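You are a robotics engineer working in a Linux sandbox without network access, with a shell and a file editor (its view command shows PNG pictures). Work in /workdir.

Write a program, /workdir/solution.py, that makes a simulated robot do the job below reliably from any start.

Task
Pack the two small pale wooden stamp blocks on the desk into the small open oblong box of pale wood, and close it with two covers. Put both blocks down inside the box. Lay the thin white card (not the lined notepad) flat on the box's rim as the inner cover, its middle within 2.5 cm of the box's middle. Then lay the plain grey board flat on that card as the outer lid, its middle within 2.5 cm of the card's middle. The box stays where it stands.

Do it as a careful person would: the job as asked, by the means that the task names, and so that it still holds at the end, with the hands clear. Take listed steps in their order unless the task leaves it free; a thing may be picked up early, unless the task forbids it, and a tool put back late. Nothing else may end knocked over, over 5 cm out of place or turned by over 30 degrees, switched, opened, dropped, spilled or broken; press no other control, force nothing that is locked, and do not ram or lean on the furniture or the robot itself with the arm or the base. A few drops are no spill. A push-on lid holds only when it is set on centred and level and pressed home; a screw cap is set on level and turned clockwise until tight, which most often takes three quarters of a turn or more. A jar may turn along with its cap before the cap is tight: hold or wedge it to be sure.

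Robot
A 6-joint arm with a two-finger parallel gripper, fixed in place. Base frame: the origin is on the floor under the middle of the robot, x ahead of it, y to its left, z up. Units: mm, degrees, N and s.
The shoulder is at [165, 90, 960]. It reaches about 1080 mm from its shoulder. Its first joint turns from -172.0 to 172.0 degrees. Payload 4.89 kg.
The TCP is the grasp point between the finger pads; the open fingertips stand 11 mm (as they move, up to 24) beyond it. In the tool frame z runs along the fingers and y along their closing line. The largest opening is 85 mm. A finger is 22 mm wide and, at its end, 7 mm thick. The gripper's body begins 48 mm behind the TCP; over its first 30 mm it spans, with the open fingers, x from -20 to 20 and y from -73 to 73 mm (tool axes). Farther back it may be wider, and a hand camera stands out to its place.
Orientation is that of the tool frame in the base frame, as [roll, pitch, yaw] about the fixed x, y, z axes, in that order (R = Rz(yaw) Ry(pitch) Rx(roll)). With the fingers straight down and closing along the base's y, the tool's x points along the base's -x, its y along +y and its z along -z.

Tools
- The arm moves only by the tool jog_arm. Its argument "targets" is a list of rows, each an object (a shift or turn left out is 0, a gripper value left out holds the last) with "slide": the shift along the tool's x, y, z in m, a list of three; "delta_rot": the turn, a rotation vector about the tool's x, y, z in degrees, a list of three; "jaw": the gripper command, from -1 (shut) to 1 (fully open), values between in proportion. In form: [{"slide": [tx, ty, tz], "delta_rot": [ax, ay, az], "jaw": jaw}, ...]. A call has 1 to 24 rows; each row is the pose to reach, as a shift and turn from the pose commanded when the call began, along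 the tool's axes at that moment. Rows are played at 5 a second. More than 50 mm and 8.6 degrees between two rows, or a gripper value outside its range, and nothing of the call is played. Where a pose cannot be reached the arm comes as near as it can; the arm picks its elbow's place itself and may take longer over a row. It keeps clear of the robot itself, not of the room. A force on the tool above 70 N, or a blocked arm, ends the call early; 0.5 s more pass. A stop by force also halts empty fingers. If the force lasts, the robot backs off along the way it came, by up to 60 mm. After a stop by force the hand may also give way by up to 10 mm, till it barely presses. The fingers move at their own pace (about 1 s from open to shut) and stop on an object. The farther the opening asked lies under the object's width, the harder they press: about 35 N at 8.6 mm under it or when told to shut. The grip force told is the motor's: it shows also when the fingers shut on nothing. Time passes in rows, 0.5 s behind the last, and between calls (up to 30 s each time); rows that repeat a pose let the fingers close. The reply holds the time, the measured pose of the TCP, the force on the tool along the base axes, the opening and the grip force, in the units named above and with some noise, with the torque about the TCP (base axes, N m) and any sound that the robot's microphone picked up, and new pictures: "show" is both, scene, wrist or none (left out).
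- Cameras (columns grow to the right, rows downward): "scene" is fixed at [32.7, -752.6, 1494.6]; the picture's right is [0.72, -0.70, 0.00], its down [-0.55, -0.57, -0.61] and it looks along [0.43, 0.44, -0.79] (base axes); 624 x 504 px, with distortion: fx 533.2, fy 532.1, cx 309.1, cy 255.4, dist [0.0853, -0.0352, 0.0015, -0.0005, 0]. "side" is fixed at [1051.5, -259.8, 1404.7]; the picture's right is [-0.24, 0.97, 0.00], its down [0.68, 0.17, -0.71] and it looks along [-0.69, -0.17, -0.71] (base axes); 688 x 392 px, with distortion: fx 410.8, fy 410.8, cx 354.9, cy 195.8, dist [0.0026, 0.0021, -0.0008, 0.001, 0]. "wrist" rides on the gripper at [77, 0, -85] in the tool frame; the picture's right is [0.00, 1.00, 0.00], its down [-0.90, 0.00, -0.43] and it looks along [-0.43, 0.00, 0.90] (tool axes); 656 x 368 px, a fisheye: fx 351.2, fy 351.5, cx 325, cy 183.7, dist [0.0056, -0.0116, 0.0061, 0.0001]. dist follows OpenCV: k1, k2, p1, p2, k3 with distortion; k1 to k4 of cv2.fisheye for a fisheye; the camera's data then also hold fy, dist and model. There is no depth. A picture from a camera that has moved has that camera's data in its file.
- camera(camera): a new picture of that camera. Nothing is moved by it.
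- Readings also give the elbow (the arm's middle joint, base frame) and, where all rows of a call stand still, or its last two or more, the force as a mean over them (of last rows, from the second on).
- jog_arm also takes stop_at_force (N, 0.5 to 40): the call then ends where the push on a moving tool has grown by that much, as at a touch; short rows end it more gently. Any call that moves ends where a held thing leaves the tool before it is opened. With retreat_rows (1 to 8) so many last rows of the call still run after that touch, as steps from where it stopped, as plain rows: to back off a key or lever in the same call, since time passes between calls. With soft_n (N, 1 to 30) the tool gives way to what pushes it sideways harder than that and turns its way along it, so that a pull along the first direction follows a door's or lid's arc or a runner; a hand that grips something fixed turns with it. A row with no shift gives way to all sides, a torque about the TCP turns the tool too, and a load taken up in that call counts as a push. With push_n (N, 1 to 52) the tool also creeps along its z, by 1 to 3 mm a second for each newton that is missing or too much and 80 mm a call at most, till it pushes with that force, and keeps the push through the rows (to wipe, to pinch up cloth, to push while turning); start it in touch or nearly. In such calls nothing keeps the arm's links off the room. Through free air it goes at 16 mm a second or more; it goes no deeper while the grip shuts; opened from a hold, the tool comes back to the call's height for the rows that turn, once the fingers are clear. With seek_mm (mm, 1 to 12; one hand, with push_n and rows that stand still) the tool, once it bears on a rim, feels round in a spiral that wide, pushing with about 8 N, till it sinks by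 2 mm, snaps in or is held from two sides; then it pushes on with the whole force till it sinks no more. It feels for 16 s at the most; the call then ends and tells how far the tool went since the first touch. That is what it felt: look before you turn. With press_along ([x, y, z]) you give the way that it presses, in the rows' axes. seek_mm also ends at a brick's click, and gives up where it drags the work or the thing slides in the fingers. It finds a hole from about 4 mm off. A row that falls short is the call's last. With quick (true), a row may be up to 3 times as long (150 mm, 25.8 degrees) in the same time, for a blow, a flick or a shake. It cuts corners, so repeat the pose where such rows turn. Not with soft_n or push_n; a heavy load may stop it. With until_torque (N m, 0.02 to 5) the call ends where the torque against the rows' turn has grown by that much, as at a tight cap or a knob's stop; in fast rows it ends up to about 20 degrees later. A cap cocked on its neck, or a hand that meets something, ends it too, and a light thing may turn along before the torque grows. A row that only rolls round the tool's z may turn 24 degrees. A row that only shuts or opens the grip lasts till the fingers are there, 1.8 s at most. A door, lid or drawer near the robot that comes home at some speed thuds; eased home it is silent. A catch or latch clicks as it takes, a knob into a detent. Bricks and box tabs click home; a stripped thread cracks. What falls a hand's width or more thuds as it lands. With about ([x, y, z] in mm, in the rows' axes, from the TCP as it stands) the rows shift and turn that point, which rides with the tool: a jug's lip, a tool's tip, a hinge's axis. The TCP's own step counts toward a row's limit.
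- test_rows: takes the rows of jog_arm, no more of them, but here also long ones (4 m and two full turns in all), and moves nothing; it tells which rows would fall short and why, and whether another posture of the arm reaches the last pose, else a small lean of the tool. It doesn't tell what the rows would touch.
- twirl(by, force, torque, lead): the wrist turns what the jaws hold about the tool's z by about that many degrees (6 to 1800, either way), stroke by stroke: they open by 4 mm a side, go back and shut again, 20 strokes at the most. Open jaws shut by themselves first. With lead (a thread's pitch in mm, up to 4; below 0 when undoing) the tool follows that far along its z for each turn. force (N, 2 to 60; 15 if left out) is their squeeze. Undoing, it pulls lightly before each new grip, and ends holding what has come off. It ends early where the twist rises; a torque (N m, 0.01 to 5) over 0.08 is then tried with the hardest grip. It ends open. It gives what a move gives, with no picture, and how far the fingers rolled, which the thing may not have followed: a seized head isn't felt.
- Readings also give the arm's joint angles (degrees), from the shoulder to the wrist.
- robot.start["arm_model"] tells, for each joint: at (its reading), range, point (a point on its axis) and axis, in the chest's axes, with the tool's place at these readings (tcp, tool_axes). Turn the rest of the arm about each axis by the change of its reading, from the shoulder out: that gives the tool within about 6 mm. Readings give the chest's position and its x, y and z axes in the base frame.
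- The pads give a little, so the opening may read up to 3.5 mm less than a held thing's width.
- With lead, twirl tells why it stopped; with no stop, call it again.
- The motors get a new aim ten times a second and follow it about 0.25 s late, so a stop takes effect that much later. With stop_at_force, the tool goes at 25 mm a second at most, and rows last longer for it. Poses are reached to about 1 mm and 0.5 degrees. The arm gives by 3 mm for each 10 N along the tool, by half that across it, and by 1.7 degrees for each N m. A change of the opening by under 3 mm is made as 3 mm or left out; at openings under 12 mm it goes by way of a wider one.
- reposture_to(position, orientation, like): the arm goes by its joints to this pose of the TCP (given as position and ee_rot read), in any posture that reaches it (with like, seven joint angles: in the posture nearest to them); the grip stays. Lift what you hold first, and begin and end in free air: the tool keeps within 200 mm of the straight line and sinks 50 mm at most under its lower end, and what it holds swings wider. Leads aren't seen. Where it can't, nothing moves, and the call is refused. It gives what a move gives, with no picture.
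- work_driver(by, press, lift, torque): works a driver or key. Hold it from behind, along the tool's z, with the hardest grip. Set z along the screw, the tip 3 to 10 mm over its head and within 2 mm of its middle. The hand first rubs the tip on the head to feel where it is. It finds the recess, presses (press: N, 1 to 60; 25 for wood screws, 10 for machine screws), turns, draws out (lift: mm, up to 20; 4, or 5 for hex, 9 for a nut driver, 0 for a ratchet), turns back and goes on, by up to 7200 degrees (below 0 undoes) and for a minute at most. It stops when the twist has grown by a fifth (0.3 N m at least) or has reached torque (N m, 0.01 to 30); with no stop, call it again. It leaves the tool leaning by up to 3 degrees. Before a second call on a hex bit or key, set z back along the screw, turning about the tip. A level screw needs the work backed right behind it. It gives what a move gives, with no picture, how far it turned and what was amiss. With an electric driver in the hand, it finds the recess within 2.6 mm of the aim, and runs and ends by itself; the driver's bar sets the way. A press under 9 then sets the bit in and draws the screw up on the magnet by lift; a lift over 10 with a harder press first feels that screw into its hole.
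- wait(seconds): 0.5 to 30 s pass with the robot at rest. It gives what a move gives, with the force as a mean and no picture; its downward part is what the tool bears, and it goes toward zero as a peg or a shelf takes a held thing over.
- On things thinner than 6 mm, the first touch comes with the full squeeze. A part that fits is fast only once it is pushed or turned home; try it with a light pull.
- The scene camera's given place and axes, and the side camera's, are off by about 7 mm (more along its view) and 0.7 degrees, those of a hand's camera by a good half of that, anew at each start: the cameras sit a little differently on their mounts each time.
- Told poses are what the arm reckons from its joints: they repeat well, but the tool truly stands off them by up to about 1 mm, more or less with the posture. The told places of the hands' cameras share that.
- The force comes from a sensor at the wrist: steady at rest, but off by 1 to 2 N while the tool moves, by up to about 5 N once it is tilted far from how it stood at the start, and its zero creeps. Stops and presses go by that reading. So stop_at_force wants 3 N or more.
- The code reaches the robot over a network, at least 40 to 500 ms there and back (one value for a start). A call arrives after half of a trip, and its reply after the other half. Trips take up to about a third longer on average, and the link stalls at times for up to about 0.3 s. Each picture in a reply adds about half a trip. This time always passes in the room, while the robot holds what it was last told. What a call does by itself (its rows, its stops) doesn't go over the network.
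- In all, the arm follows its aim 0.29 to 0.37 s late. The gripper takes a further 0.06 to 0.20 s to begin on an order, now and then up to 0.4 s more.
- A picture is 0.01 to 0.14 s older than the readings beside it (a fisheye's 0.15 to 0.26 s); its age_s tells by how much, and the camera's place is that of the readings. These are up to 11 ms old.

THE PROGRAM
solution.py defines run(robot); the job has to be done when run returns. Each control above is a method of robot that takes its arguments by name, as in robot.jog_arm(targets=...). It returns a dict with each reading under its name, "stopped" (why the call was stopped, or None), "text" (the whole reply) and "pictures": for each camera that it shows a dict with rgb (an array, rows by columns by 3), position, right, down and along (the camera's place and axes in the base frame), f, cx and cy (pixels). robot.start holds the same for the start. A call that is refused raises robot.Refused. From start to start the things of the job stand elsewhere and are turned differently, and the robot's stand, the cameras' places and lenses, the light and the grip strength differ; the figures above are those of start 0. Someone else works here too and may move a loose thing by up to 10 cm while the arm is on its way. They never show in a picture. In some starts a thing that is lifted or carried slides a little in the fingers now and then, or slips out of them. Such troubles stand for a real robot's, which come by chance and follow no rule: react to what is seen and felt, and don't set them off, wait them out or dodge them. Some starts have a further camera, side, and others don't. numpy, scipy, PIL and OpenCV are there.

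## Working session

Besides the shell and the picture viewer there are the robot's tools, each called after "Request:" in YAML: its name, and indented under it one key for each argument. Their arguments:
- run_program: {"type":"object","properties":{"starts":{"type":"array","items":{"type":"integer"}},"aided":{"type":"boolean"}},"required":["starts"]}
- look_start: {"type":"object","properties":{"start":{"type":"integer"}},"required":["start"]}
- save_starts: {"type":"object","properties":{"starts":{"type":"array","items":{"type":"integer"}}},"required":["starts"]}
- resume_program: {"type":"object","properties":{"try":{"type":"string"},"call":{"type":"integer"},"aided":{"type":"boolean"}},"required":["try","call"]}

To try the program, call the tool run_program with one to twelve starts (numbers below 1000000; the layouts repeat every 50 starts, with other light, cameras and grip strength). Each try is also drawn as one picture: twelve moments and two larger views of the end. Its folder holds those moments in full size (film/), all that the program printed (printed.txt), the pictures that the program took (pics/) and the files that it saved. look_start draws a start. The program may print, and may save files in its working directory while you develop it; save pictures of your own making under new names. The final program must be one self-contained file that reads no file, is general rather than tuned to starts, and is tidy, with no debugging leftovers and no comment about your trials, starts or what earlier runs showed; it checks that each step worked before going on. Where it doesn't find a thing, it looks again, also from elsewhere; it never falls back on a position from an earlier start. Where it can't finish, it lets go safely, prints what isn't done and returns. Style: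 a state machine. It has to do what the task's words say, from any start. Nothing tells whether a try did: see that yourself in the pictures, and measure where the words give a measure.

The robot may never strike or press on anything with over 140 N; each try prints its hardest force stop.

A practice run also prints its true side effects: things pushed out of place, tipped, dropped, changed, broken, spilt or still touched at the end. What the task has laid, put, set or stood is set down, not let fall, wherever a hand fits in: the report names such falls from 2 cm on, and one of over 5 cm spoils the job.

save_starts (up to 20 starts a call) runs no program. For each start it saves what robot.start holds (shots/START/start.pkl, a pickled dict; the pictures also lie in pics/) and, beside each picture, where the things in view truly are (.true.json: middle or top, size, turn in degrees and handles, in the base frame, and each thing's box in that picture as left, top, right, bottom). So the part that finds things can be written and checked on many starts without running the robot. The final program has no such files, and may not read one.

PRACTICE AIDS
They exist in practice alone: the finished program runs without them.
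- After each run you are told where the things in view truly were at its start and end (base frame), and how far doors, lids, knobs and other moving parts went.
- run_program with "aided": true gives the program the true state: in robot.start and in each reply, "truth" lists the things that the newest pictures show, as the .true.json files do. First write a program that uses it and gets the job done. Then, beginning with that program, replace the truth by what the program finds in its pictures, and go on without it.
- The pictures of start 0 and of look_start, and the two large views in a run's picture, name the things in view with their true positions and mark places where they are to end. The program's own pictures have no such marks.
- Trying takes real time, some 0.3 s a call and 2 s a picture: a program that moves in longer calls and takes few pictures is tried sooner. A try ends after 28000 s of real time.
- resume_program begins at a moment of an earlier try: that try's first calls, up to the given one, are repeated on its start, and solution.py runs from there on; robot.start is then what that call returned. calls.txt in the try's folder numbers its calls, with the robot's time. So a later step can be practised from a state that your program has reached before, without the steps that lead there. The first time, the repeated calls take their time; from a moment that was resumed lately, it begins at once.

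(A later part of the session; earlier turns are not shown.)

```bash
cd /workdir && ls && wc -l src/*.py dev/solution_027.py && diff -r dev/src_027 src | head -400
```

```text
build.sh
dev
mont.py
pics
runs
shots
solution.py
src
start0
tr.py
tr2.py
v
   263 src/a_head.py
   141 src/b_hand.py
   451 src/c_vision.py
   157 src/d_scene.py
   373 src/e_plan.py
    74 src/f_arm.py
   355 src/g_job.py
  1805 dev/solution_027.py
  3619 total
diff -r dev/src_027/a_head.py src/a_head.py
199c199,200
<         return block_distance(np.stack([to_wall, local[..., 2] - BOX.height], -1))
---
>         return np.maximum(block_distance(np.stack([to_wall, local[..., 2] - BOX.height], -1)),
>                           self.box.distance(points))
diff -r dev/src_027/e_plan.py src/e_plan.py
10a11,13
> SIDESTEPS = [(aside, 0, 0) for aside in (0, 26, -26)]       # ways down: (shift along the jaws, roll, tilt)
> DODGES = sorted(product((0, 26, -26), (0, 24, -24, 36, -36), (0, 10, -10, 18, -18)), key=np.linalg.norm)
> SHOVE_TILTS = ((0, 0), (0, 10), (0, 18), (0, 24), (9, 24), (18, 24))    # at its start and at its end
131,135c134,136
< def free_stretch(box, stamp):
<     """The longer of the two stretches that a stamp leaves free along the box: (stamp's end, wall's end)."""
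<     along = box.local(stamp.point())[0]
<     side = 1.0 if along > 0 else -1.0
<     return along - side * stamp.reach(heading(box.yaw)), -side * (BOX.length / 2 - BOX_WALL)
---
> def lamp_end(scene):
>     """1 or -1: the end of the box that is nearer to the lamp."""
>     return np.copysign(1.0, (scene.desk.shade - scene.box.xy) @ heading(scene.box.yaw)[:2])
138,148c139,144
< @dataclass(frozen=True, eq=False)
< class Berth:
<     """Where a stamp is let go, where the hand comes down for that, and how far it is tilted up there."""
<     spot: np.ndarray
<     entry: np.ndarray
<     tilt: float = 0.0
< 
<     def poses(self, hold, goal):
<         """The hand's poses above the entry, down at the entry, and with the stamp in its place."""
<         low = hold.pose_for(goal.at(self.entry))
<         return low.turned(self.entry, heading(goal.yaw), self.tilt).shifted(APPROACH * UP), low, hold.pose_for(goal)
---
> def free_stretch(scene):
>     """The stretch along the box that is left for the second stamp: (first stamp's end, wall's end)."""
>     box, stamp = scene.box, scene.packed[0]
>     along = box.local(stamp.point())[0]
>     side = np.copysign(1.0, along + 8.0 * lamp_end(scene))
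>     return along - side * stamp.reach(heading(box.yaw)), -side * (BOX.length / 2 - BOX_WALL)
151,152c147,148
< def slots(scene, tilts):
<     """The berths in the box, the lowest first.
---
> def slots(scene, cramped):
>     """Spots in the box at which to let a stamp go, the best first.
156d151
<     box = scene.box
158,159c153,154
<         face, wall = free_stretch(box, scene.packed[0])
<         alongs = [((face + wall) / 2 + shift,) * 2 for shift in (0.0, -3.0 * np.sign(wall))]
---
>         face, wall = free_stretch(scene)
>         alongs = [(face + wall) / 2 + shift for shift in (0.0, -3.0 * np.sign(wall))]
161,164c156,158
<         side = np.copysign(1.0, (scene.desk.shade - box.xy) @ heading(box.yaw)[:2])
<         alongs = [(6 * side, 6 * side), (6 * side, -20 * side)]
<     return [Berth(*(box.point(along, 0, BOX_FLOOR + height) for along in pair), tilt)
<             for pair, height, tilt in product(alongs, (0, 3, 6), tilts)]
---
>         alongs = lamp_end(scene) * np.array([6, -3] if cramped else [6])
>     heights = (0, 3, 6, 10, 14) if cramped else (0, 3, 6)
>     return [scene.box.point(along, 0, BOX_FLOOR + height) for height, along in product(heights, alongs)]
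167,168c161,178
< def plan_set_down(scene, hold, berths):
<     """(goal, berth) for the held stamp at the first of the berths that the hand gets to, or None.
---
> def plan_descent(obstacles, opening, load, pose, ground, dodges):
>     """The corners of a free way down to a pose just over a point on the ground, or None.
> 
>     Beside the lamp the hand has to come in from the side, or to straighten up as it sinks.
>     """
>     lift, jaws = 20.0 - max(pose.world(load)[:, 2].min() - ground[2], 0) / 2, pose.axes[:, 1]
>     free, room = pose.shifted(lift * UP), Room(obstacles, opening, load)
>     if Room(obstacles, opening).clearance(pose, free) > MARGIN:
>         for aside, roll, tilt in dodges:
>             above = free.turned(ground, jaws, roll).turned(ground, np.cross(UP, jaws), tilt)
>             beside, above = free.shifted(aside * jaws), above.shifted(aside * jaws + (APPROACH - lift) * UP)
>             if room.allows(MARGIN, above, beside) and room.allows(MARGIN, beside, free):
>                 return [above, beside, free, pose] if aside else [above, free, pose]
>     return None
> 
> 
> def plan_set_down(scene, hold, spots, dodges):
>     """(goal, way down) for the held stamp at the first of the spots that the hand gets to, or None.
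172,178c182,187
<     for berth in berths:
<         if berth.spot[2] > scene.desk.z + 1:
<             others, yaws = [Pit(scene.box), *scene.packed], (90, -90)
<         else:
<             others, yaws = [thing for thing in scene.things() if thing.gap_to(hold.thing) > 0], (90, -90, 0, 180)
<         room = Room([scene.desk, *others], hold.width + RELEASE)
<         goals = [hold.thing.at(berth.spot, scene.box.yaw + yaw) for yaw in yaws]
---
>     box, load = scene.box, hold.load()
>     others = [scene.desk, Pit(box), *(thing for thing in scene.things(box) if thing.gap_to(hold.thing) > 0)]
>     for spot in spots:
>         inside = box.distance(spot) < 0
>         ground = np.array([*spot[:2], box.foot + BOX_FLOOR]) if inside else spot
>         goals = [hold.thing.at(spot, box.yaw + yaw) for yaw in ((90, -90) if inside else (90, -90, 0, 180))]
180,184c189,191
<             above, low, pose = berth.poses(hold, goal)
<             if (room.allows(MARGIN, pose, pose.shifted(20 * UP))
<                     and all(room.allows(MARGIN, low.shifted(height * UP), above) for height in (0, 20))
<                     and (goal.shape is STAMP or sum(pinch.has_room(goal, room.obstacles) for pinch in TUMBLES) > 1)):
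<                 return goal, berth
---
>             way = plan_descent(others, hold.width + RELEASE, load, hold.pose_for(goal), ground, dodges)
>             if way and (goal.shape is STAMP or sum(pinch.has_room(goal, others) for pinch in TUMBLES) > 1):
>                 return goal, way
189c196
<     """(pinch, goal, berth) for a stamp: into the box if one pinch serves at both ends, else to a free spot.
---
>     """(pinch, goal, way down) for a stamp: into the box if one pinch serves at both ends, else to a free spot.
194,195c201,202
<     upright, tilted = slots(scene, [0]), slots(scene, [18, -18])
<     aside = [Berth(spot, spot) for spot in free_spots(scene, stamp.xy, [stamp]) if stamp.distance(spot) > 5]
---
>     roomy, cramped = (slots(scene, False), SIDESTEPS), (slots(scene, True), DODGES)
>     aside = [spot for spot in free_spots(scene, stamp.xy, [stamp]) if stamp.distance(spot) > 5], SIDESTEPS[:1]
203,204c210,211
<             choices += [(failures, False, cost, pinch, upright), (failures, False, cost + 100, pinch, tilted)]
<     for *_, pinch, berths in sorted(choices, key=lambda choice: choice[:3]):
---
>             choices += [(failures, False, cost, pinch, roomy), (failures, False, cost + 100, pinch, cramped)]
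>     for *_, pinch, destination in sorted(choices, key=lambda choice: choice[:3]):
207c214
<             set_down = plan_set_down(scene, pinch.carried(hold), berths)
---
>             set_down = plan_set_down(scene, pinch.carried(hold), *destination)
223c230,233
<     """The poses between which the shut fingers push the packed stamp to the box's end."""
---
>     """(way down, last pose) for the shut fingers to push the packed stamp to the box's end.
> 
>     Under the lamp the hand tips back more and more as it pushes.
>     """
225,226c235,236
<     face, wall = free_stretch(box, stamp)
<     side, room = -np.sign(wall), Room([scene.desk, Pit(box)], 0.0)
---
>     face, wall = free_stretch(scene)
>     side, obstacles = -np.sign(wall), [scene.desk, Pit(box), *scene.loose]
229c239
<     for tilt, height, lean, aim, gap in product((0, -9 * side), (8.0, 12.0), LEANS, (90, -90), (7.0, 4.5)):
---
>     for tilts, height, lean, aim, gap in product(SHOVE_TILTS, (8.0, 12.0), LEANS, (90, -90), (7.0, 4.5)):
233,237c243,250
<         spots = (box.point(along, 0, BOX_FLOOR + height) + centred
<                  for along in (face - side * (FINGER_THICK + gap), side * last))
<         start, end = (fingertips_at(spot, axes, 0.0).turned(spot, heading(box.yaw + 90), tilt) for spot in spots)
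<         if room.clearance(end) > MARGIN and room.allows(MARGIN, start, start.shifted(APPROACH * UP)):
<             return start, end
---
>         spots = [box.point(along, 0, BOX_FLOOR + height + tilt / 8) + centred
>                  for along, tilt in zip((face - side * (FINGER_THICK + gap), side * last), tilts)]
>         start, end = (fingertips_at(spot, axes, 0.0).turned(spot, heading(box.yaw + 90), -side * tilt)
>                       for spot, tilt in zip(spots, tilts))
>         if Room(obstacles, 0.0).allows(MARGIN, end, start):
>             way = plan_descent(obstacles, 0.0, start.local(spots[:1]), start, spots[0], DODGES if tilts[1] else [(0, 0, 0)])
>             if way:
>                 return way, end
diff -r dev/src_027/g_job.py src/g_job.py
216c216
<         crowded = scene.packed and abs(np.subtract(*free_stretch(scene.box, scene.packed[0]))) < SLOT
---
>         crowded = scene.packed and abs(np.subtract(*free_stretch(scene))) < SLOT
221,223c221,223
<         start, end = plan_shove(self.scene)
<         self.travel(start.shifted(APPROACH * UP), 0.0)
<         if arm.feel(start, 4.0) > 3.0:
---
>         way, end = plan_shove(self.scene)
>         self.travel(way[0], 0.0)
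>         if any(arm.feel(corner, 4.0, 5.0) > 3.0 for corner in way[1:]):
226,227c226
<         arm.move(start, 10.0)
<         arm.move(start.shifted(APPROACH * UP))
---
>         arm.follow(arm.pose.through(way[::-1], 10.0))
256,259c255,258
<         arm, scene, (pinch, goal, berth) = self.arm, self.scene, self.errand
<         hold, inside = pinch.carried(self.hold), goal.foot > scene.desk.z + 1
<         above, low, pose = berth.poses(hold, goal)
<         self.travel(above)
---
>         arm, scene, (_, goal, way) = self.arm, self.scene, self.errand
>         inside = goal.foot > scene.desk.z + 1
>         spare = goal.foot - scene.desk.z - BOX_FLOOR * inside
>         self.travel(way[0])
262c261,262
<         if arm.feel(low.shifted(-2 * UP), 2.5, 3.0) > 19.0:
---
>         if (any(arm.feel(corner, 2.5, 5.0) > 3.0 for corner in way[1:-1])
>                 or arm.feel(way[-1].shifted(-2 * UP), 2.5, 3.0) + spare > 19.0):
264,269c264
<         sideways = pose.place - low.place
<         if np.linalg.norm(sideways) > 1.0:
<             arm.move(arm.pose.shifted(5 * UP))
<             arm.feel(arm.pose.shifted(sideways), 3.0)
<             arm.feel(arm.pose.shifted(-5 * UP), 1.5, 3.0)
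<         arm.grip(hold.width + RELEASE)
---
>         arm.grip(self.hold.width + RELEASE)
272c267
<         arm.follow(arm.pose.through([pose.shifted(20 * UP), low.shifted(20 * UP), above], 7.0))
---
>         arm.follow(arm.pose.through(way[-2::-1], 7.0))
```

```bash
cd /workdir && cat src/e_plan.py
```

```text
# ---------------------------------------------------------------- planning

MARGIN = 3.0            # the least gap that a plan may leave to anything
LEANS = (0, 8, -8, 14, -14, 20, -20, 25, -25, 30, -30, 35, 39, 43, 46, 49, 52)
APPROACH = 65.0         # how far before its work the hand lines up
CARRY_DEPTH = 110.0     # how far behind the desk's edge a stamp is carried
RELEASE = 5.0           # by how much the jaws open to let a stamp go
SLOT = STAMP.width + RELEASE + 2 * FINGER_THICK + 8.0    # the length of box needed to set a stamp down
SIDESTEPS = [(aside, 0, 0) for aside in (0, 26, -26)]       # ways down: (shift along the jaws, roll, tilt)
DODGES = sorted(product((0, 26, -26), (0, 24, -24, 36, -36), (0, 10, -10, 18, -18)), key=np.linalg.norm)
SHOVE_TILTS = ((0, 0), (0, 10), (0, 18), (0, 24), (9, 24), (18, 24))    # at its start and at its end
TAKE_OPENING = 30.0
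OVERHANG, BITE = 26.0, 15.0     # how far a cover is slid over the edge, and how much of it is gripped
SWINGS = (0, 7, -7, 14, -14)    # of the level hand from square to the cover's edge
LONGEST_SLIDE = 150.0           # a cover is looked at again after that far


@dataclass(frozen=True)
class Hold:
    """A thing as it lay when the hand took it, the hand's pose then, and the width between the pads."""
    thing: Thing
    pose: Pose
    width: float

    def load(self):
        return self.pose.local(self.thing.lattice(5))

    def pose_for(self, goal):
        """The hand's pose that puts the thing in the place of goal."""
        middle = self.thing.point()
        return self.pose.turned(middle, UP, goal.yaw - self.thing.yaw).shifted(goal.point() - middle)

    def tumbled(self):
        """The hold on a tipped stamp after a quarter turn that brings its rubber nearer to the desk."""
        old = self.thing
        new = replace(old, shape=STAMP_ON_SIDE if old.shape is STAMP_ON_BACK else STAMP,
                      yaw=old.yaw + (90 if old.shape is STAMP_ON_END else 0))
        pose = self.pose.turned(old.point(height=old.shape.height / 2), heading(old.yaw), -90)
        return Hold(new, pose.shifted((new.top - old.top) / 2 * UP), self.width)


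def fingertips_at(point, axes, opening):
    """The pose that brings the middle of the fingertips' lowest edge to a point."""
    pads = np.vstack([finger_spheres(opening, side)[0][:, :3] for side in (-1, 1)]) @ axes.T
    return Pose(point - pads[pads[:, 2] < pads[:, 2].min() + 0.1].mean(0), axes)


@dataclass(frozen=True)
class Pinch:
    """A way to take a stamp from above."""
    quarter: int            # over which of its four sides the camera stands
    lean: float
    shift: float = 0.0      # of the fingers from its middle toward that side, as a share of the way
    skew: float = 0.0       # by how much the closing jaws turn the stamp
    play: float = 16.0      # by how much the jaws stand wider than needed
    tumble: bool = False    # whether the hand swings over with the stamp, to right it

    def sizes(self, stamp):
        """The stamp's extent toward the camera and between the jaws."""
        return (stamp.shape.length, stamp.shape.width)[::-1 if self.quarter % 2 else 1]

    def opening(self, stamp):
        skew = np.radians(abs(self.skew))
        return (self.sizes(stamp)[1] + 2 * FINGER_HALF * np.sin(skew)) / np.cos(skew) + self.play

    def hold(self, stamp):
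        (length, width), aim = self.sizes(stamp), stamp.yaw + 90 * self.quarter
        axes = hand_down(aim + self.skew, self.lean)
        if self.tumble:
            tips = stamp.point(height=stamp.shape.height / 2) - 1.5 * axes[:, 2]
        else:
            height = 8.0 + FINGER_HALF * abs(axes[2, 0])
            beyond = (STAMP.height - height) * np.tan(np.radians(self.lean))
            tips = stamp.point(height=height) + (self.shift * length / 2 - beyond) * heading(aim)
        return Hold(moved(stamp, [0, 0, self.skew]), Pose(tips - fingertip(width) * axes[:, 2], axes), width)

    def has_room(self, stamp, obstacles):
        pose = self.hold(stamp).pose
        return Room(obstacles, self.opening(stamp)).allows(MARGIN, pose, pose.back(APPROACH))

    def carried(self, hold):
        return hold.tumbled() if self.tumble else hold


PINCHES = [Pinch(quarter, lean, shift, skew, play) for quarter, lean, shift, (skew, play)
           in product(range(4), LEANS, (0.0, 0.6, 0.85), ((0, 16), (0, 9), (13, 8), (-13, 8), (27, 8), (-27, 8)))
           if (shift < 0.8 or lean > 30) and (abs(skew) < 20 or quarter % 2 == 0)]
TUMBLES = [Pinch(quarter, lean, tumble=True) for quarter, lean in ((3, 45), (1, -45), (3, 36), (1, -54))]


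def roll_cost(pose):
    """Small for poses in which the wrist is not turned far."""
    found = posture(pose, False)
    return abs(found[0][5]) / 20 if found else np.inf


def looking_opening(flipped):
    """Open fingers hide least, but a level hand gets about better with them half shut."""
    return TAKE_OPENING if flipped else JAW_OPEN


def viewpoints(scene, thing, distance, flipped):
    """Poses from which the hand camera has a thing in sight, the best first."""
    room = Room([scene.desk], looking_opening(flipped), flipped=flipped)
    target = thing.point(height=thing.shape.height)
    if flipped:
        hands = [hand_level(scene.desk.yaw + aim, pitch) for aim, pitch in product((-90, -70, -50), (35, 50, 65, 80))]
    else:
        hands = [hand_down(scene.desk.yaw + aim, lean) for aim, lean in product(range(0, 360, 45), (0, 12, 24, 36))]
    ranked = []
    for axes, angle, farther in product(hands, (13.0, 24.0), (0.0, 70.0)):
        sight = axes @ turn([0, -1, 0], angle) @ UP
        pose = Pose(target - (distance + farther) * sight - axes @ CAMERA, axes)
        if room.clearance(pose) > 15:
            corners = thing.lattice(3, grow=10.0) + 5 * UP
            rays = corners + np.linspace(0.1, 1, 12)[:, None, None] * (pose.world(CAMERA) - corners)
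            hidden = (scene.desk.distance(rays).min(0) < 0).mean()
            slant = np.degrees(np.arccos(-sight[2]))
            ranked.append((slant + 150 * hidden + farther / 3 + (0 if flipped else roll_cost(pose)), pose))
    return [pose for _, pose in sorted(ranked, key=lambda entry: entry[0])]


def free_spots(scene, near, but=()):
    """Places on the open desk, well away from everything, the nearest first."""
    desk = scene.desk
    spots = np.array([desk.point(x, depth) for x, depth in grid(np.arange(280, 620, 20), np.arange(70, 230, 20))])
    room = np.min([thing.distance(spots) for thing in scene.things(*but)] + [desk.distance(spots + 150 * UP) - 40], 0)
    cost = np.linalg.norm(spots[:, :2] - near, axis=1) + 10 * np.maximum(75 - room, 0)
    return spots[np.argsort(cost)[:40]]


def lamp_end(scene):
    """1 or -1: the end of the box that is nearer to the lamp."""
    return np.copysign(1.0, (scene.desk.shade - scene.box.xy) @ heading(scene.box.yaw)[:2])


def free_stretch(scene):
    """The stretch along the box that is left for the second stamp: (first stamp's end, wall's end)."""
    box, stamp = scene.box, scene.packed[0]
    along = box.local(stamp.point())[0]
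    side = np.copysign(1.0, along + 8.0 * lamp_end(scene))
    return along - side * stamp.reach(heading(box.yaw)), -side * (BOX.length / 2 - BOX_WALL)


def slots(scene, cramped):
    """Spots in the box at which to let a stamp go, the best first.

    The first stamp goes toward the lamp, which leaves the hand the freer end.
    """
    if scene.packed:
        face, wall = free_stretch(scene)
        alongs = [(face + wall) / 2 + shift for shift in (0.0, -3.0 * np.sign(wall))]
    else:
        alongs = lamp_end(scene) * np.array([6, -3] if cramped else [6])
    heights = (0, 3, 6, 10, 14) if cramped else (0, 3, 6)
    return [scene.box.point(along, 0, BOX_FLOOR + height) for height, along in product(heights, alongs)]


def plan_descent(obstacles, opening, load, pose, ground, dodges):
    """The corners of a free way down to a pose just over a point on the ground, or None.

    Beside the lamp the hand has to come in from the side, or to straighten up as it sinks.
    """
    lift, jaws = 20.0 - max(pose.world(load)[:, 2].min() - ground[2], 0) / 2, pose.axes[:, 1]
    free, room = pose.shifted(lift * UP), Room(obstacles, opening, load)
    if Room(obstacles, opening).clearance(pose, free) > MARGIN:
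        for aside, roll, tilt in dodges:
            above = free.turned(ground, jaws, roll).turned(ground, np.cross(UP, jaws), tilt)
            beside, above = free.shifted(aside * jaws), above.shifted(aside * jaws + (APPROACH - lift) * UP)
            if room.allows(MARGIN, above, beside) and room.allows(MARGIN, beside, free):
                return [above, beside, free, pose] if aside else [above, free, pose]
    return None


def plan_set_down(scene, hold, spots, dodges):
    """(goal, way down) for the held stamp at the first of the spots that the hand gets to, or None.

    A stamp that is still tipped goes where it can be righted.
    """
    box, load = scene.box, hold.load()
    others = [scene.desk, Pit(box), *(thing for thing in scene.things(box) if thing.gap_to(hold.thing) > 0)]
    for spot in spots:
        inside = box.distance(spot) < 0
        ground = np.array([*spot[:2], box.foot + BOX_FLOOR]) if inside else spot
        goals = [hold.thing.at(spot, box.yaw + yaw) for yaw in ((90, -90) if inside else (90, -90, 0, 180))]
        for goal in sorted(goals[:2], key=lambda place: roll_cost(hold.pose_for(place))) + goals[2:]:
            way = plan_descent(others, hold.width + RELEASE, load, hold.pose_for(goal), ground, dodges)
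            if way and (goal.shape is STAMP or sum(pinch.has_room(goal, others) for pinch in TUMBLES) > 1):
                return goal, way
    return None


def plan_stamp(scene, stamp, start, failed):
    """(pinch, goal, way down) for a stamp: into the box if one pinch serves at both ends, else to a free spot.

    A tipped stamp is righted first.  A pinch whose fingers come down where those of
    two failed holds did is the last choice.
    """
    roomy, cramped = (slots(scene, False), SIDESTEPS), (slots(scene, True), DODGES)
    aside = [spot for spot in free_spots(scene, stamp.xy, [stamp]) if stamp.distance(spot) > 5], SIDESTEPS[:1]
    choices = []
    for pinch in PINCHES if stamp.shape is STAMP else PINCHES + TUMBLES:
        hold = pinch.hold(stamp)
        failures = sum(old.thing.gap_to(stamp) < 10 and old.width == hold.width for old in failed) // 2
        cost = abs(pinch.lean) + roll_cost(hold.pose) + 45 * pinch.shift + 3 * abs(pinch.skew) - pinch.play
        choices.append((failures, not pinch.tumble, cost, pinch, aside))
        if stamp.shape is STAMP and hold.width == STAMP.width and not pinch.skew:
            choices += [(failures, False, cost, pinch, roomy), (failures, False, cost + 100, pinch, cramped)]
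    for *_, pinch, destination in sorted(choices, key=lambda choice: choice[:3]):
        if pinch.has_room(stamp, [scene.desk, *scene.things(stamp)]):
            hold, room = pinch.hold(stamp), Room([scene.desk, *scene.things()], pinch.opening(stamp))
            set_down = plan_set_down(scene, pinch.carried(hold), *destination)
            if set_down and room.route(start, hold.pose.back(APPROACH), scene.desk.inward, 40.0):
                return pinch, *set_down
    raise Trouble("the hand cannot get at a stamp")


def plan_lift(scene, hold):
    """The corners of the way up with a stamp; from near the desk's edge it leads inward where there is room."""
    desk, room = scene.desk, Room([scene.desk, *scene.things()], hold.width, hold.load())
    free, lifted = hold.pose.back(15.0), hold.pose.back(APPROACH)
    short = CARRY_DEPTH - desk.depth(lifted.place)
    ends = (lifted.shifted(way * desk.inward) for way in np.arange(short, 0.0, -20.0))
    return [free, next((end for end in ends if room.allows(6.0, free, end)), lifted)]


def plan_shove(scene):
    """(way down, last pose) for the shut fingers to push the packed stamp to the box's end.

    Under the lamp the hand tips back more and more as it pushes.
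    """
    box, stamp = scene.box, scene.packed[0]
    face, wall = free_stretch(scene)
    side, obstacles = -np.sign(wall), [scene.desk, Pit(box), *scene.loose]
    extent = STAMP.width if abs(wrap(stamp.yaw - box.yaw, 180)) > 45 else STAMP.length
    last = BOX.length / 2 - BOX_WALL - 3.5 - extent - FINGER_THICK
    for tilts, height, lean, aim, gap in product(SHOVE_TILTS, (8.0, 12.0), LEANS, (90, -90), (7.0, 4.5)):
        axes = hand_down(box.yaw + aim, lean)
        centred = (FINGER_HALF * np.sign(lean) * axes[0:2, 0] @ heading(box.yaw + aim)[:2]
                   - 20 * np.tan(np.radians(lean))) * heading(box.yaw + aim)
        spots = [box.point(along, 0, BOX_FLOOR + height + tilt / 8) + centred
                 for along, tilt in zip((face - side * (FINGER_THICK + gap), side * last), tilts)]
        start, end = (fingertips_at(spot, axes, 0.0).turned(spot, heading(box.yaw + 90), -side * tilt)
                      for spot, tilt in zip(spots, tilts))
        if Room(obstacles, 0.0).allows(MARGIN, end, start):
            way = plan_descent(obstacles, 0.0, start.local(spots[:1]), start, spots[0], DODGES if tilts[1] else [(0, 0, 0)])
            if way:
                return way, end
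    raise Trouble("the fingers cannot get into the box")


def edge_hold(desk, cover, swing):
    """A level hold on a cover from the robot's side, swung by some angle from square to its edge."""
    askew = wrap(cover.yaw - desk.yaw, 90)
    aim = desk.yaw - 90 + (askew if abs(askew) < 15 else 0) + swing
    way, thickness = heading(aim), cover.shape.height
    place = cover.point(height=thickness / 2) - (cover.radius(way) - BITE + fingertip(thickness)) * way
    return Hold(cover, Pose(place, hand_level(aim)), thickness)


def plan_take(scene, cover, others, spare=0.0, swings=SWINGS):
    """A hold by which a level hand gets round the cover's overhang and can lift it; or None."""
    room = Room([scene.desk, *others], TAKE_OPENING, flipped=True)
    above = np.vstack([cover.lattice(9) + height * UP for height in (0, 25, 50)])
    if all(other.distance(above).min() > 2.0 + spare for other in others if other.top > cover.top + 5):
        for swing in swings:
            hold = edge_hold(scene.desk, cover, swing)
            if room.clearance(hold.pose, hold.pose.back(BITE + 20), hold.pose.shifted(90 * UP)) > 3.5 + spare:
                return hold
    return None


def plan_press(scene, cover, shift):
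    """A hold by which two fingertips, well inside the cover's outline, slide it by shift; or None."""
    desk, half = scene.desk, np.array([cover.shape.length, cover.shape.width]) / 2
    for lean, opening, aside, aim in product(LEANS, (60.0, 30.0), (0.0, 25.0), (90, 0, 180, 270)):
        press = cover.point(height=cover.shape.height) + aside * heading(desk.yaw)
        pose = fingertips_at(press, hand_down(desk.yaw + aim, lean), opening)
        tips = pose.world(grid([-FINGER_HALF, FINGER_HALF], [-opening / 2 - 7, opening / 2 + 7], [fingertip(opening)]))
        if (np.abs(cover.local(tips)[:, :2]) < half - 15).all() and desk.depth(tips + shift).min() > 5:
            way = [pose.shifted(height * UP + part * shift) for height, part in grid((10, APPROACH), np.arange(6) / 5)]
            if Room([desk, *scene.things(cover)], opening).clearance(*way) > 8.0:
                return Hold(cover, pose, opening)
    return None


def plan_slide(scene, cover):
    """(hold, shift) for the next straight stretch on a cover's way to a place where it can be taken."""
    desk, others = scene.desk, scene.things(cover)

    def gap(spot):
        rim = cover.at(spot).lattice(9)
        return min(desk.distance(rim + 30 * UP).min() - 10, *(other.distance(rim).min() for other in others))

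    def station_cost(spot):
        """Squarer holds and smaller overhangs cost less; a spot that will not do costs infinitely much."""
        for swing in SWINGS if gap(spot) > 12 else ():
            if all(plan_take(scene, cover.at(spot + error * heading(desk.yaw)), others, 3.0, [swing])
                   for error in (-12, 12)):
                return 12 * abs(swing) - 3 * desk.depth(spot)
        return np.inf

    def is_free(way):
        return all(gap(spot) > least for one, two in zip(way, way[1:])
                   for spot in np.linspace(one, two, int(np.linalg.norm(two - one) / 12) + 2))

    def length(way):
        return np.linalg.norm(np.diff(way, axis=0), axis=1).sum() + 30 * len(way)

    depths = np.arange(cover.radius(desk.inward) - OVERHANG, 24.0, -6.5)
    stations = [desk.point(x, depth) for x, depth in product((cover.x, *range(285, 800, 15)), depths)]
    corners = [[]] + [[desk.point(x, depth)] for x, depth in grid(np.arange(200, 700, 40), np.arange(90, 260, 30))]
    ways = [(cost, [cover.point(), *corner, station]) for station in stations
            if (cost := station_cost(station)) < np.inf for corner in corners]
    least = min(gap(cover.point()) - 1.5, 8.0)
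    ways = (way for _, way in sorted(ways, key=lambda entry: entry[0] + length(entry[1]))[:900])
    for way in islice(filter(is_free, ways), 30):
        shift = way[1] - way[0]
        shift /= np.ceil(np.linalg.norm(shift) / LONGEST_SLIDE + 1e-6)
        hold = plan_press(scene, cover, shift)
        if hold:
            return hold, shift
    raise Trouble(f"there is no way to slide the {cover.shape.name} to the edge")


def pose_over_box(scene, hold, goal, pitch):
    """(pose, opening) that holds a cover just over its goal, tipped by pitch about its support's far edge; or None.

    At that opening the lower finger is free of the cover once it lies flat.
    """
    support, level = scene.support(goal.shape), hold.pose_for(goal).shifted(1.5 * UP)
    way = level.axes[:, 2]
    far_edge = support.point(height=support.shape.height + 1.5) + support.reach(way) * way
    pose = level.turned(far_edge, np.cross(UP, way), pitch)
    raised = ((far_edge - goal.point()) @ way + goal.radius(way)) * np.sin(np.radians(pitch))
    opening = min(hold.width + 14 + 2 * raised, JAW_OPEN)
    obstacles = [scene.desk, *scene.things(hold.thing)]
    if (Room(obstacles, hold.width, flipped=True).clearance(pose, pose.shifted(30 * UP)) > MARGIN
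            and Room([scene.desk], hold.width, hold.load(), True).clearance(pose) > MARGIN
            and Room(obstacles, opening, flipped=True).clearance(pose, pose.shifted(-40 * way)) > MARGIN):
        return pose, opening
    return None


def plan_lay(scene, hold):
    """(pose, opening, goal) to lay the held cover as square, level and central as the hand can.

    The card lies along the box and the board across it, a little toward the hand:
    that leaves the lower finger room beside what bears them.
    """
    cover, support = hold.thing, scene.support(hold.thing.shape)
    aim = bearing(hold.pose.axes[:, 2])
    spin = wrap(support.yaw + (90 if cover.shape is BOARD else 0) - cover.yaw, 180)
    for askew, pitch, short in sorted(product(span(88, 4), range(0, 28, 3), (5, 9, 13)),
                                      key=lambda choice: abs(choice[0]) + choice[1] + 3 * choice[2]):
        middle = support.point(height=support.shape.height) - short * heading(aim + spin + askew)
        goal = cover.at(middle, cover.yaw + spin + askew)
        found = pose_over_box(scene, hold, goal, pitch)
        if found:
            return *found, goal
    raise Trouble(f"the hand cannot bring the {cover.shape.name} over the box")


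def plan_retake(scene, cover):
    """(hold, pose, opening) to take a cover off the box again."""
    for swing, pitch in product(SWINGS, range(0, 16, 3)):
        hold = edge_hold(scene.desk, cover, swing)
        found = pose_over_box(scene, hold, cover, pitch)
        if found:
            return hold, *found
    raise Trouble(f"the {cover.shape.name} lies off the middle, where the hand cannot take it")
```

```bash
cd /workdir && cat src/a_head.py src/b_hand.py
```

```text
"""Pack two stamps into a wooden box and close it with a card and a board.

The hand camera finds the desk, the tall things on it and the things of the job by
their outlines.  The stamps are pinched from above and set down in the box.  Each
cover is slid over the desk's front edge, taken by its faces with a level hand and
laid on the box.  Lengths are in mm and angles in degrees, in the base frame.
"""
from collections import Counter
from dataclasses import dataclass, replace
from enum import Enum, auto
from itertools import islice, product

import cv2
import numpy as np
from scipy.optimize import least_squares
from scipy.spatial.transform import Rotation

UP = np.array([0.0, 0.0, 1.0])


class Trouble(Exception):
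    """A step did not work out; the job looks again and goes on from what it sees."""


# ---------------------------------------------------------------- geometry

def turn(axis, angle):
    axis = np.asarray(axis, float)
    return Rotation.from_rotvec(axis / np.linalg.norm(axis) * angle, degrees=True).as_matrix()


def spins(angles):
    """The matrices that turn level points (x, y) by each of the angles."""
    cos, sin = np.cos(np.radians(angles)), np.sin(np.radians(angles))
    return np.stack([np.stack([cos, -sin], 1), np.stack([sin, cos], 1)], 1)


def heading(angle):
    return np.array([np.cos(np.radians(angle)), np.sin(np.radians(angle)), 0.0])


def bearing(way):
    return float(np.degrees(np.arctan2(way[1], way[0])))


def wrap(angle, period=360.0):
    return (angle + period / 2) % period - period / 2


def ramp(value, low, high):
    return np.clip((value - low) / (high - low), 0.0, 1.0)


def grid(*axes):
    return np.stack(np.meshgrid(*axes, indexing="ij"), -1).reshape(-1, len(axes))


def span(reach, step):
    count = int(reach // step)
    return step * np.arange(-count, count + 1.0)


@dataclass(frozen=True, eq=False)
class Pose:
    """A place of the TCP; the columns of axes are the tool's x, y and z."""
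    place: np.ndarray
    axes: np.ndarray

    def shifted(self, shift):
        return Pose(self.place + shift, self.axes)

    def back(self, distance):
        return self.shifted(-distance * self.axes[:, 2])

    def turned(self, pivot, axis, angle):
        spin = turn(axis, angle)
        return Pose(pivot + spin @ (self.place - pivot), spin @ self.axes)

    def world(self, points):
        return points @ self.axes.T + self.place

    def local(self, points):
        return (points - self.place) @ self.axes

    def way_to(self, other):
        """The shift and the rotation vector that lead to another pose, in the tool's axes."""
        return self.local(other.place), Rotation.from_matrix(self.axes.T @ other.axes).as_rotvec(degrees=True)

    def line_to(self, other, step, twist=6.0):
        """Evenly spaced poses up to another one, at most step mm and twist degrees apart."""
        shift, spin = self.way_to(other)
        count = int(np.ceil(max(np.linalg.norm(shift) / step, np.linalg.norm(spin) / twist, 1)))
        return [Pose(self.world(shift * t), self.axes @ Rotation.from_rotvec(spin * t, degrees=True).as_matrix())
                for t in np.linspace(0, 1, count + 1)[1:]]

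    def through(self, corners, step, twist=6.0):
        return [pose for one, two in zip([self, *corners], corners) for pose in one.line_to(two, step, twist)]


def hand_down(camera_heading, lean=0.0):
    """Tool axes with the fingers down; a positive lean tips the hand toward its camera."""
    x = heading(camera_heading)
    return turn(np.cross(UP, x), lean) @ np.column_stack([x, np.cross(x, UP), -UP])


def hand_level(finger_heading, pitch=0.0):
    """Tool axes with one finger above the other; a positive pitch points them downward."""
    z = heading(finger_heading)
    return turn(np.cross(UP, z), pitch) @ np.column_stack([np.cross(UP, z), UP, z])


@dataclass(frozen=True)
class Shape:
    name: str
    length: float
    width: float
    height: float
    rubber: tuple = None    # the way that a stamp's rubber faces: along, across, up


STAMP = Shape("stamp", 48.0, 34.0, 23.0, (0, 0, -1))
STAMP_ON_SIDE = Shape("stamp", 48.0, 23.0, 34.0, (0, 1, 0))
STAMP_ON_END = Shape("stamp", 34.0, 23.0, 48.0, (0, 1, 0))
STAMP_ON_BACK = Shape("stamp", 48.0, 34.0, 23.0, (0, 0, 1))
BOX = Shape("box", 130.0, 70.0, 50.0)
CARD = Shape("card", 148.0, 105.0, 1.0)
BOARD = Shape("board", 160.0, 120.0, 4.0)
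BOX_WALL, BOX_FLOOR = 4.5, 5.0
DESK_HEIGHT = 735.0     # nominal; the hand feels for the true one
TRIM_WIDTH, TRIM_THICK = 27.0, 15.0     # the wooden strip along the desk's front
SHADE_RADIUS, SHADE_RIM, LAMP_HEIGHT = 83.0, 151.0, 305.0
FOOT_RADIUS, FOOT_HEIGHT = 70.0, 30.0
SORTER_HEIGHT = 410.0
LAMP_BERTH = 7.0


@dataclass(frozen=True)
class Thing:
    """A block that stands level: its middle, the heading of its length, its underside."""
    shape: Shape
    x: float
    y: float
    yaw: float
    foot: float
    score: float = 1.0

    @property
    def top(self):
        return self.foot + self.shape.height

    @property
    def xy(self):
        return np.array([self.x, self.y])

    def point(self, along=0.0, across=0.0, height=0.0):
        return (np.array([self.x, self.y, self.foot + height])
                + along * heading(self.yaw) + across * heading(self.yaw + 90))

    def local(self, points):
        return (points - self.point()) @ turn(UP, self.yaw)

    def lattice(self, count=2, grow=0.0):
        """Points spread evenly over the underside and the top."""
        unit = np.linspace(-1, 1, count)
        local = grid(unit * (self.shape.length / 2 + grow), unit * (self.shape.width / 2 + grow),
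                     [0.0, self.shape.height])
        return local @ turn(UP, self.yaw).T + self.point()

    def distance(self, points):
        half = np.array([self.shape.length, self.shape.width, self.shape.height]) / 2
        return block_distance(np.abs(self.local(points) - half[2] * UP) - half)

    def reach(self, way):
        """How far it extends from its middle in a level direction."""
        return float(((self.lattice() - self.point()) @ way).max())

    def radius(self, way):
        """How far its outline lies from its middle in a level direction."""
        return 0.5 / np.abs(self.local(self.point() + way)[:2] / [self.shape.length, self.shape.width]).max()

    def at(self, point, yaw=None):
        return replace(self, x=point[0], y=point[1], foot=point[2], yaw=self.yaw if yaw is None else yaw)

    def gap_to(self, other):
        return float(np.linalg.norm(self.xy - other.xy))


@dataclass(frozen=True)
class Pit:
    """The box as an obstacle to a hand that works inside it."""
    box: Thing

    def mouth(self):
        return self.box.lattice(grow=-BOX_WALL)[1::2]

    def distance(self, points):
        local = self.box.local(points)
        to_wall = (np.array([BOX.length, BOX.width]) / 2 - BOX_WALL - np.abs(local[..., :2])).min(-1)
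        return np.maximum(block_distance(np.stack([to_wall, local[..., 2] - BOX.height], -1)),
                          self.box.distance(points))


def block_distance(beyond):
    """Signed distance to a block, from how far points lie beyond its faces."""
    return np.linalg.norm(np.maximum(beyond, 0), axis=-1) + np.minimum(beyond.max(-1), 0)


@dataclass
class Desk:
    """The desk's top and front edge, and the tall things that stand on it."""
    z: float = DESK_HEIGHT
    edge_y: float = None        # where the front edge crosses x = 0
    yaw: float = 0.0            # heading of the front edge
    sorter_x: float = None      # the file sorter's face that looks at the work
    shade: np.ndarray = None    # the axes of the lamp's shade and foot
    foot: np.ndarray = None

    @property
    def known(self):
        return all(part is not None for part in (self.edge_y, self.sorter_x, self.shade, self.foot))

    @property
    def inward(self):
        return heading(self.yaw - 90)

    def depth(self, points):
        """How far points lie behind the front edge."""
        return (np.asarray(points)[..., :2] - [0.0, self.edge_y]) @ self.inward[:2]

    def point(self, x, depth, height=0.0):
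        on_edge = np.array([x, self.edge_y + x * np.tan(np.radians(self.yaw)), self.z + height])
        return on_edge + depth * self.inward

    def area(self, xs, depths, step):
        """Spots (x, y) spread over a part of the top."""
        return np.array([self.point(x, depth)[:2] for x, depth in grid(np.arange(*xs, step), np.arange(*depths, step))])

    def shade_points(self):
        rings = grid(np.radians([0, 25, 50, 75]), np.radians(np.arange(0, 360, 20)))
        rise, around = rings.T
        unit = np.stack([np.cos(rise) * np.cos(around), np.cos(rise) * np.sin(around), np.sin(rise)], 1)
        return np.array([*self.shade, self.z + SHADE_RIM]) + (SHADE_RADIUS + 3) * unit

    def distance(self, points):
        """Signed distance from points to the desk, the file sorter and the lamp."""
        depth, height = self.depth(points), points[..., 2] - self.z

        def post(axis, radius, low, high):
            out = np.linalg.norm(points[..., :2] - axis, axis=-1) - radius
            return block_distance(np.stack([out, low - height, height - high], -1))

        dome = np.linalg.norm(points - [*self.shade, self.z + SHADE_RIM], axis=-1) - SHADE_RADIUS - LAMP_BERTH
        beside = np.linalg.norm(points[..., :2] - self.shade, axis=-1) - SHADE_RADIUS - LAMP_BERTH
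        under = block_distance(np.stack([beside, SHADE_RIM - LAMP_BERTH - height], -1))
        return np.minimum.reduce([
            block_distance(np.stack([-depth, height], -1)),
            block_distance(np.stack([points[..., 0] - self.sorter_x, 40 - depth, height - SORTER_HEIGHT], -1)) - 12,
            np.where(height < SHADE_RIM, under, dome),
            post(self.shade, 32, SHADE_RIM + 20, LAMP_HEIGHT),
            post(self.foot, FOOT_RADIUS, 0, FOOT_HEIGHT + 5),
            post(self.foot, 50, 0, LAMP_HEIGHT)])


# ---------------------------------------------------------------- the arm and its room

JAW_OPEN = 85.0
FINGER_HALF, FINGER_THICK = 11.5, 14.0
CAMERA = np.array([77.0, 0.0, -85.0])
SHOULDER = np.array([60.0, 0.0, 960.0])     # where the first two joints' axes meet
UPPER_ARM, FOREARM, WRIST_ASIDE, WRIST, TOOL = 425.0, 392.0, 134.0, 100.0, 242.0
JOINT_RANGES = np.array([[-165, 165], [-90, 105], [14, 158], [-55, 260], [-155, 155], [-168, 168]])
MOST_LEEWAY = 2.5       # by which a joint may stand beyond its range


def fingertip(opening):
    """How far the fingertips stand beyond the TCP."""
    return np.sqrt(57.5 ** 2 - (opening / 2 - 5.7) ** 2) - 33.0


def finger_spheres(opening, side):
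    """One finger's pad and its linkage as rows of (x, y, z, radius) in the tool frame."""
    face, tip = opening / 2, fingertip(opening)
    pad = [(x, side * (face + out), tip - back, 0.0)
           for back, thick in ((0, 7.0), (6, FINGER_THICK), (16, FINGER_THICK), (26, FINGER_THICK), (36, FINGER_THICK))
           for out in (0.0, thick) for x in (-FINGER_HALF, 0.0, FINGER_HALF)]
    crank = np.arccos((face - 5.7) / 57.5) - np.radians(56.7)
    knuckle = np.array([30.6 + 31.7 * np.cos(crank), -83.5 + 31.7 * np.sin(crank)])
    inner, outer = np.array([face + 10, tip - 45]), np.array([face + 26, tip - 51])
    joints = [inner, (inner + outer) / 2] + [outer + (knuckle - outer) * t for t in (0, 0.33, 0.67, 1)]
    links = [(x, side * y, z, 7.5) for y, z in joints for x in (-8.5, 8.5)]
    return np.array(pad), np.array(links)


def hand_spheres(opening):
    """Fingers, body, camera and cable block as rows of (x, y, z, radius)."""
    body = [(0, -15, -66, 21), (0, 15, -66, 21), (83, 0, -98, 24), (55, 0, -114, 12)]
    body += [(0, 0, z, 40) for z in (-100, -125, -150)]
    body += [(-48, y, z, 9) for y in (-9, 9) for z in (-86, -99, -112)]
    return np.vstack([*finger_spheres(opening, -1), *finger_spheres(opening, 1), body])


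def hand_outlines(pose, opening):
    """Clouds of points whose hulls cover the fingers in the hand camera's picture."""
    star = np.vstack([np.eye(3), -np.eye(3)])
    return [pose.world((part[:, None, :3] + (part[:, None, 3:] + 3.0) * star).reshape(-1, 3))
            for side in (-1, 1) for part in finger_spheres(opening, side)]


def posture(pose, flipped):
    """The six joint angles for a pose and spheres that cover the links, or None out of reach."""
    finger = pose.axes[:, 2]
    wrist = pose.place - TOOL * finger - SHOULDER
    with np.errstate(invalid="ignore", divide="ignore"):
        swing = np.degrees(np.arctan2(wrist[1], wrist[0]) - np.arcsin(WRIST_ASIDE / np.hypot(*wrist[:2])))
        ahead, left = heading(swing), heading(swing + 90)
        bend = np.arccos(finger @ left) * (-1 if flipped else 1)
        link = np.cross(finger, left) / np.sin(bend)
        end = wrist - WRIST * link - WRIST_ASIDE * left
        elbow = np.arccos((end @ end - UPPER_ARM ** 2 - FOREARM ** 2) / (2 * UPPER_ARM * FOREARM))
        rise = np.arctan2(FOREARM * np.sin(elbow), UPPER_ARM + FOREARM * np.cos(elbow))
        lift = np.arctan2(end @ ahead, end[2]) - rise
        nod = wrap(np.degrees(lift + elbow - np.arctan2(link @ ahead, link[2])) - 14) + 104
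        roll = np.arctan2(np.cross(pose.axes[:, 0], link) @ finger, -link @ pose.axes[:, 0])
        joints = np.array([swing, np.degrees(lift), np.degrees(elbow), nod, np.degrees(bend), np.degrees(roll)])
        if not (np.isfinite(joints).all() and (np.abs(np.sin(bend)) > 0.3)):
            return None
    crook = UPPER_ARM * (np.sin(lift) * ahead + np.cos(lift) * UP)
    middles = [crook + (end - crook) * t for t in np.linspace(0, 1, 8)]
    middles += [end + WRIST_ASIDE * left * t for t in (0.5, 1)] + [wrist + finger * z for z in (0, 50)]
    return joints, np.column_stack([np.array(middles) + SHOULDER, [65] + [55] * 7 + [62, 62, 62, 45]])


def tool_axes(joints):
    swing, lift, elbow, nod, bend, roll = joints
    left = heading(swing + 90)
    link = turn(left, lift + elbow + 90 - nod) @ UP
    finger = turn(link, -bend) @ left
    x = turn(finger, roll) @ -link
    return np.column_stack([x, np.cross(finger, x), finger])


class Room:
    """What the arm has to keep clear of, with its jaws at some opening and a load in them."""

    def __init__(self, obstacles, opening, load=None, flipped=False):
        self.obstacles, self.flipped = list(obstacles), flipped
        self.most_bend = np.interp(opening, [32, 60], [155, 143])    # open fingers meet the forearm sooner
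        self.spheres = hand_spheres(opening)
        if load is not None:
            self.spheres = np.vstack([self.spheres, np.column_stack([load, np.zeros(len(load))])])

    def strain(self, joints, links):
        """By about how many degrees a posture leaves each joint's range, and brings the hand too near the robot."""
        beyond = np.maximum(JOINT_RANGES[:, 0] - joints, joints - JOINT_RANGES[:, 1])
        beyond[2] /= 5      # a stretched elbow turns far for a small step
        too_near = [-joints[4] - self.most_bend, (SHOULDER[0] + 275 - links[-2, 0]) / 5]
        return np.append(beyond, too_near) if self.flipped else beyond

    def clearance(self, *poses, leeway=0.0):
        """The least gap to any obstacle over the poses; minus infinity where the arm cannot go."""
        least = np.inf
        for pose in poses:
            joints, links = posture(pose, self.flipped) or (None, None)
            if joints is None or (self.strain(joints, links) > leeway).any():
                return -np.inf
            middles = np.vstack([pose.world(self.spheres[:, :3]), links[:, :3]])
            radii = np.concatenate([self.spheres[:, 3], links[:, 3]])
            least = min(least, *((obstacle.distance(middles) - radii).min() for obstacle in self.obstacles))
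        return least

    def allows(self, margin, start, goal):
        """Whether the straight way between two poses leaves that margin."""
        return self.clearance(start) > margin and all(self.clearance(pose) > margin for pose in start.line_to(goal, 15))

    def swing(self, start, goal, step):
        """A straight way on which the wrist's joints turn evenly, and so stay in their ranges."""
        ends = [posture(pose, self.flipped)[0] for pose in (start, goal)]
        turns = [Rotation.from_matrix(tool_axes(ends[0] + (ends[1] - ends[0]) * t)) for t in np.linspace(0, 1, 13)]
        widest = max((one.inv() * two).magnitude() for one, two in zip(turns, turns[1:]))
        count = int(np.ceil(max(np.linalg.norm(goal.place - start.place) / step, np.degrees(widest) * 12 / 7.5, 1)))
        return [Pose(start.place + (goal.place - start.place) * t, tool_axes(ends[0] + (ends[1] - ends[0]) * t))
                for t in np.linspace(0, 1, count + 1)[1:]]

    def route(self, start, goal, inward, step):
        """Poses of a free way: straight if that can be, else higher up, off the desk or along it.

        The way may be as tight and as strained as its ends are, which the arm never reaches exactly.
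        """
        first_gap, last_gap = (self.clearance(end, leeway=MOST_LEEWAY) for end in (start, goal))
        if first_gap == -np.inf or last_gap < 0:
            return None
        margin = min(first_gap - 1.0, last_gap - 1.0, 10.0)
        leeway = np.max([self.strain(*posture(end, self.flipped)) + 0.7 for end in (start, goal)], 0).clip(0.0)
        detours = product((0, 60, 140, 240), (0, 35, 70, 110, 160, 260), (0, 110, -70))
        detours = sorted(detours, key=lambda parts: (parts[2] < 0, np.abs(parts).sum()))
        for (rise, pull, along), ends in product(detours, ((1, 0), (0, 1), (1, 1))):
            detour = rise * UP - pull * inward + along * heading(0)
            first, last = start.shifted(detour * ends[0]), goal.shifted(detour * ends[1])
            if self.clearance(first, last, leeway=leeway) <= margin:
                continue
            way = start.line_to(first, step) + self.swing(first, last, step) + last.line_to(goal, step)
            if self.clearance(*start.through(way, 15), leeway=leeway) > margin:
                return way
        return None
```

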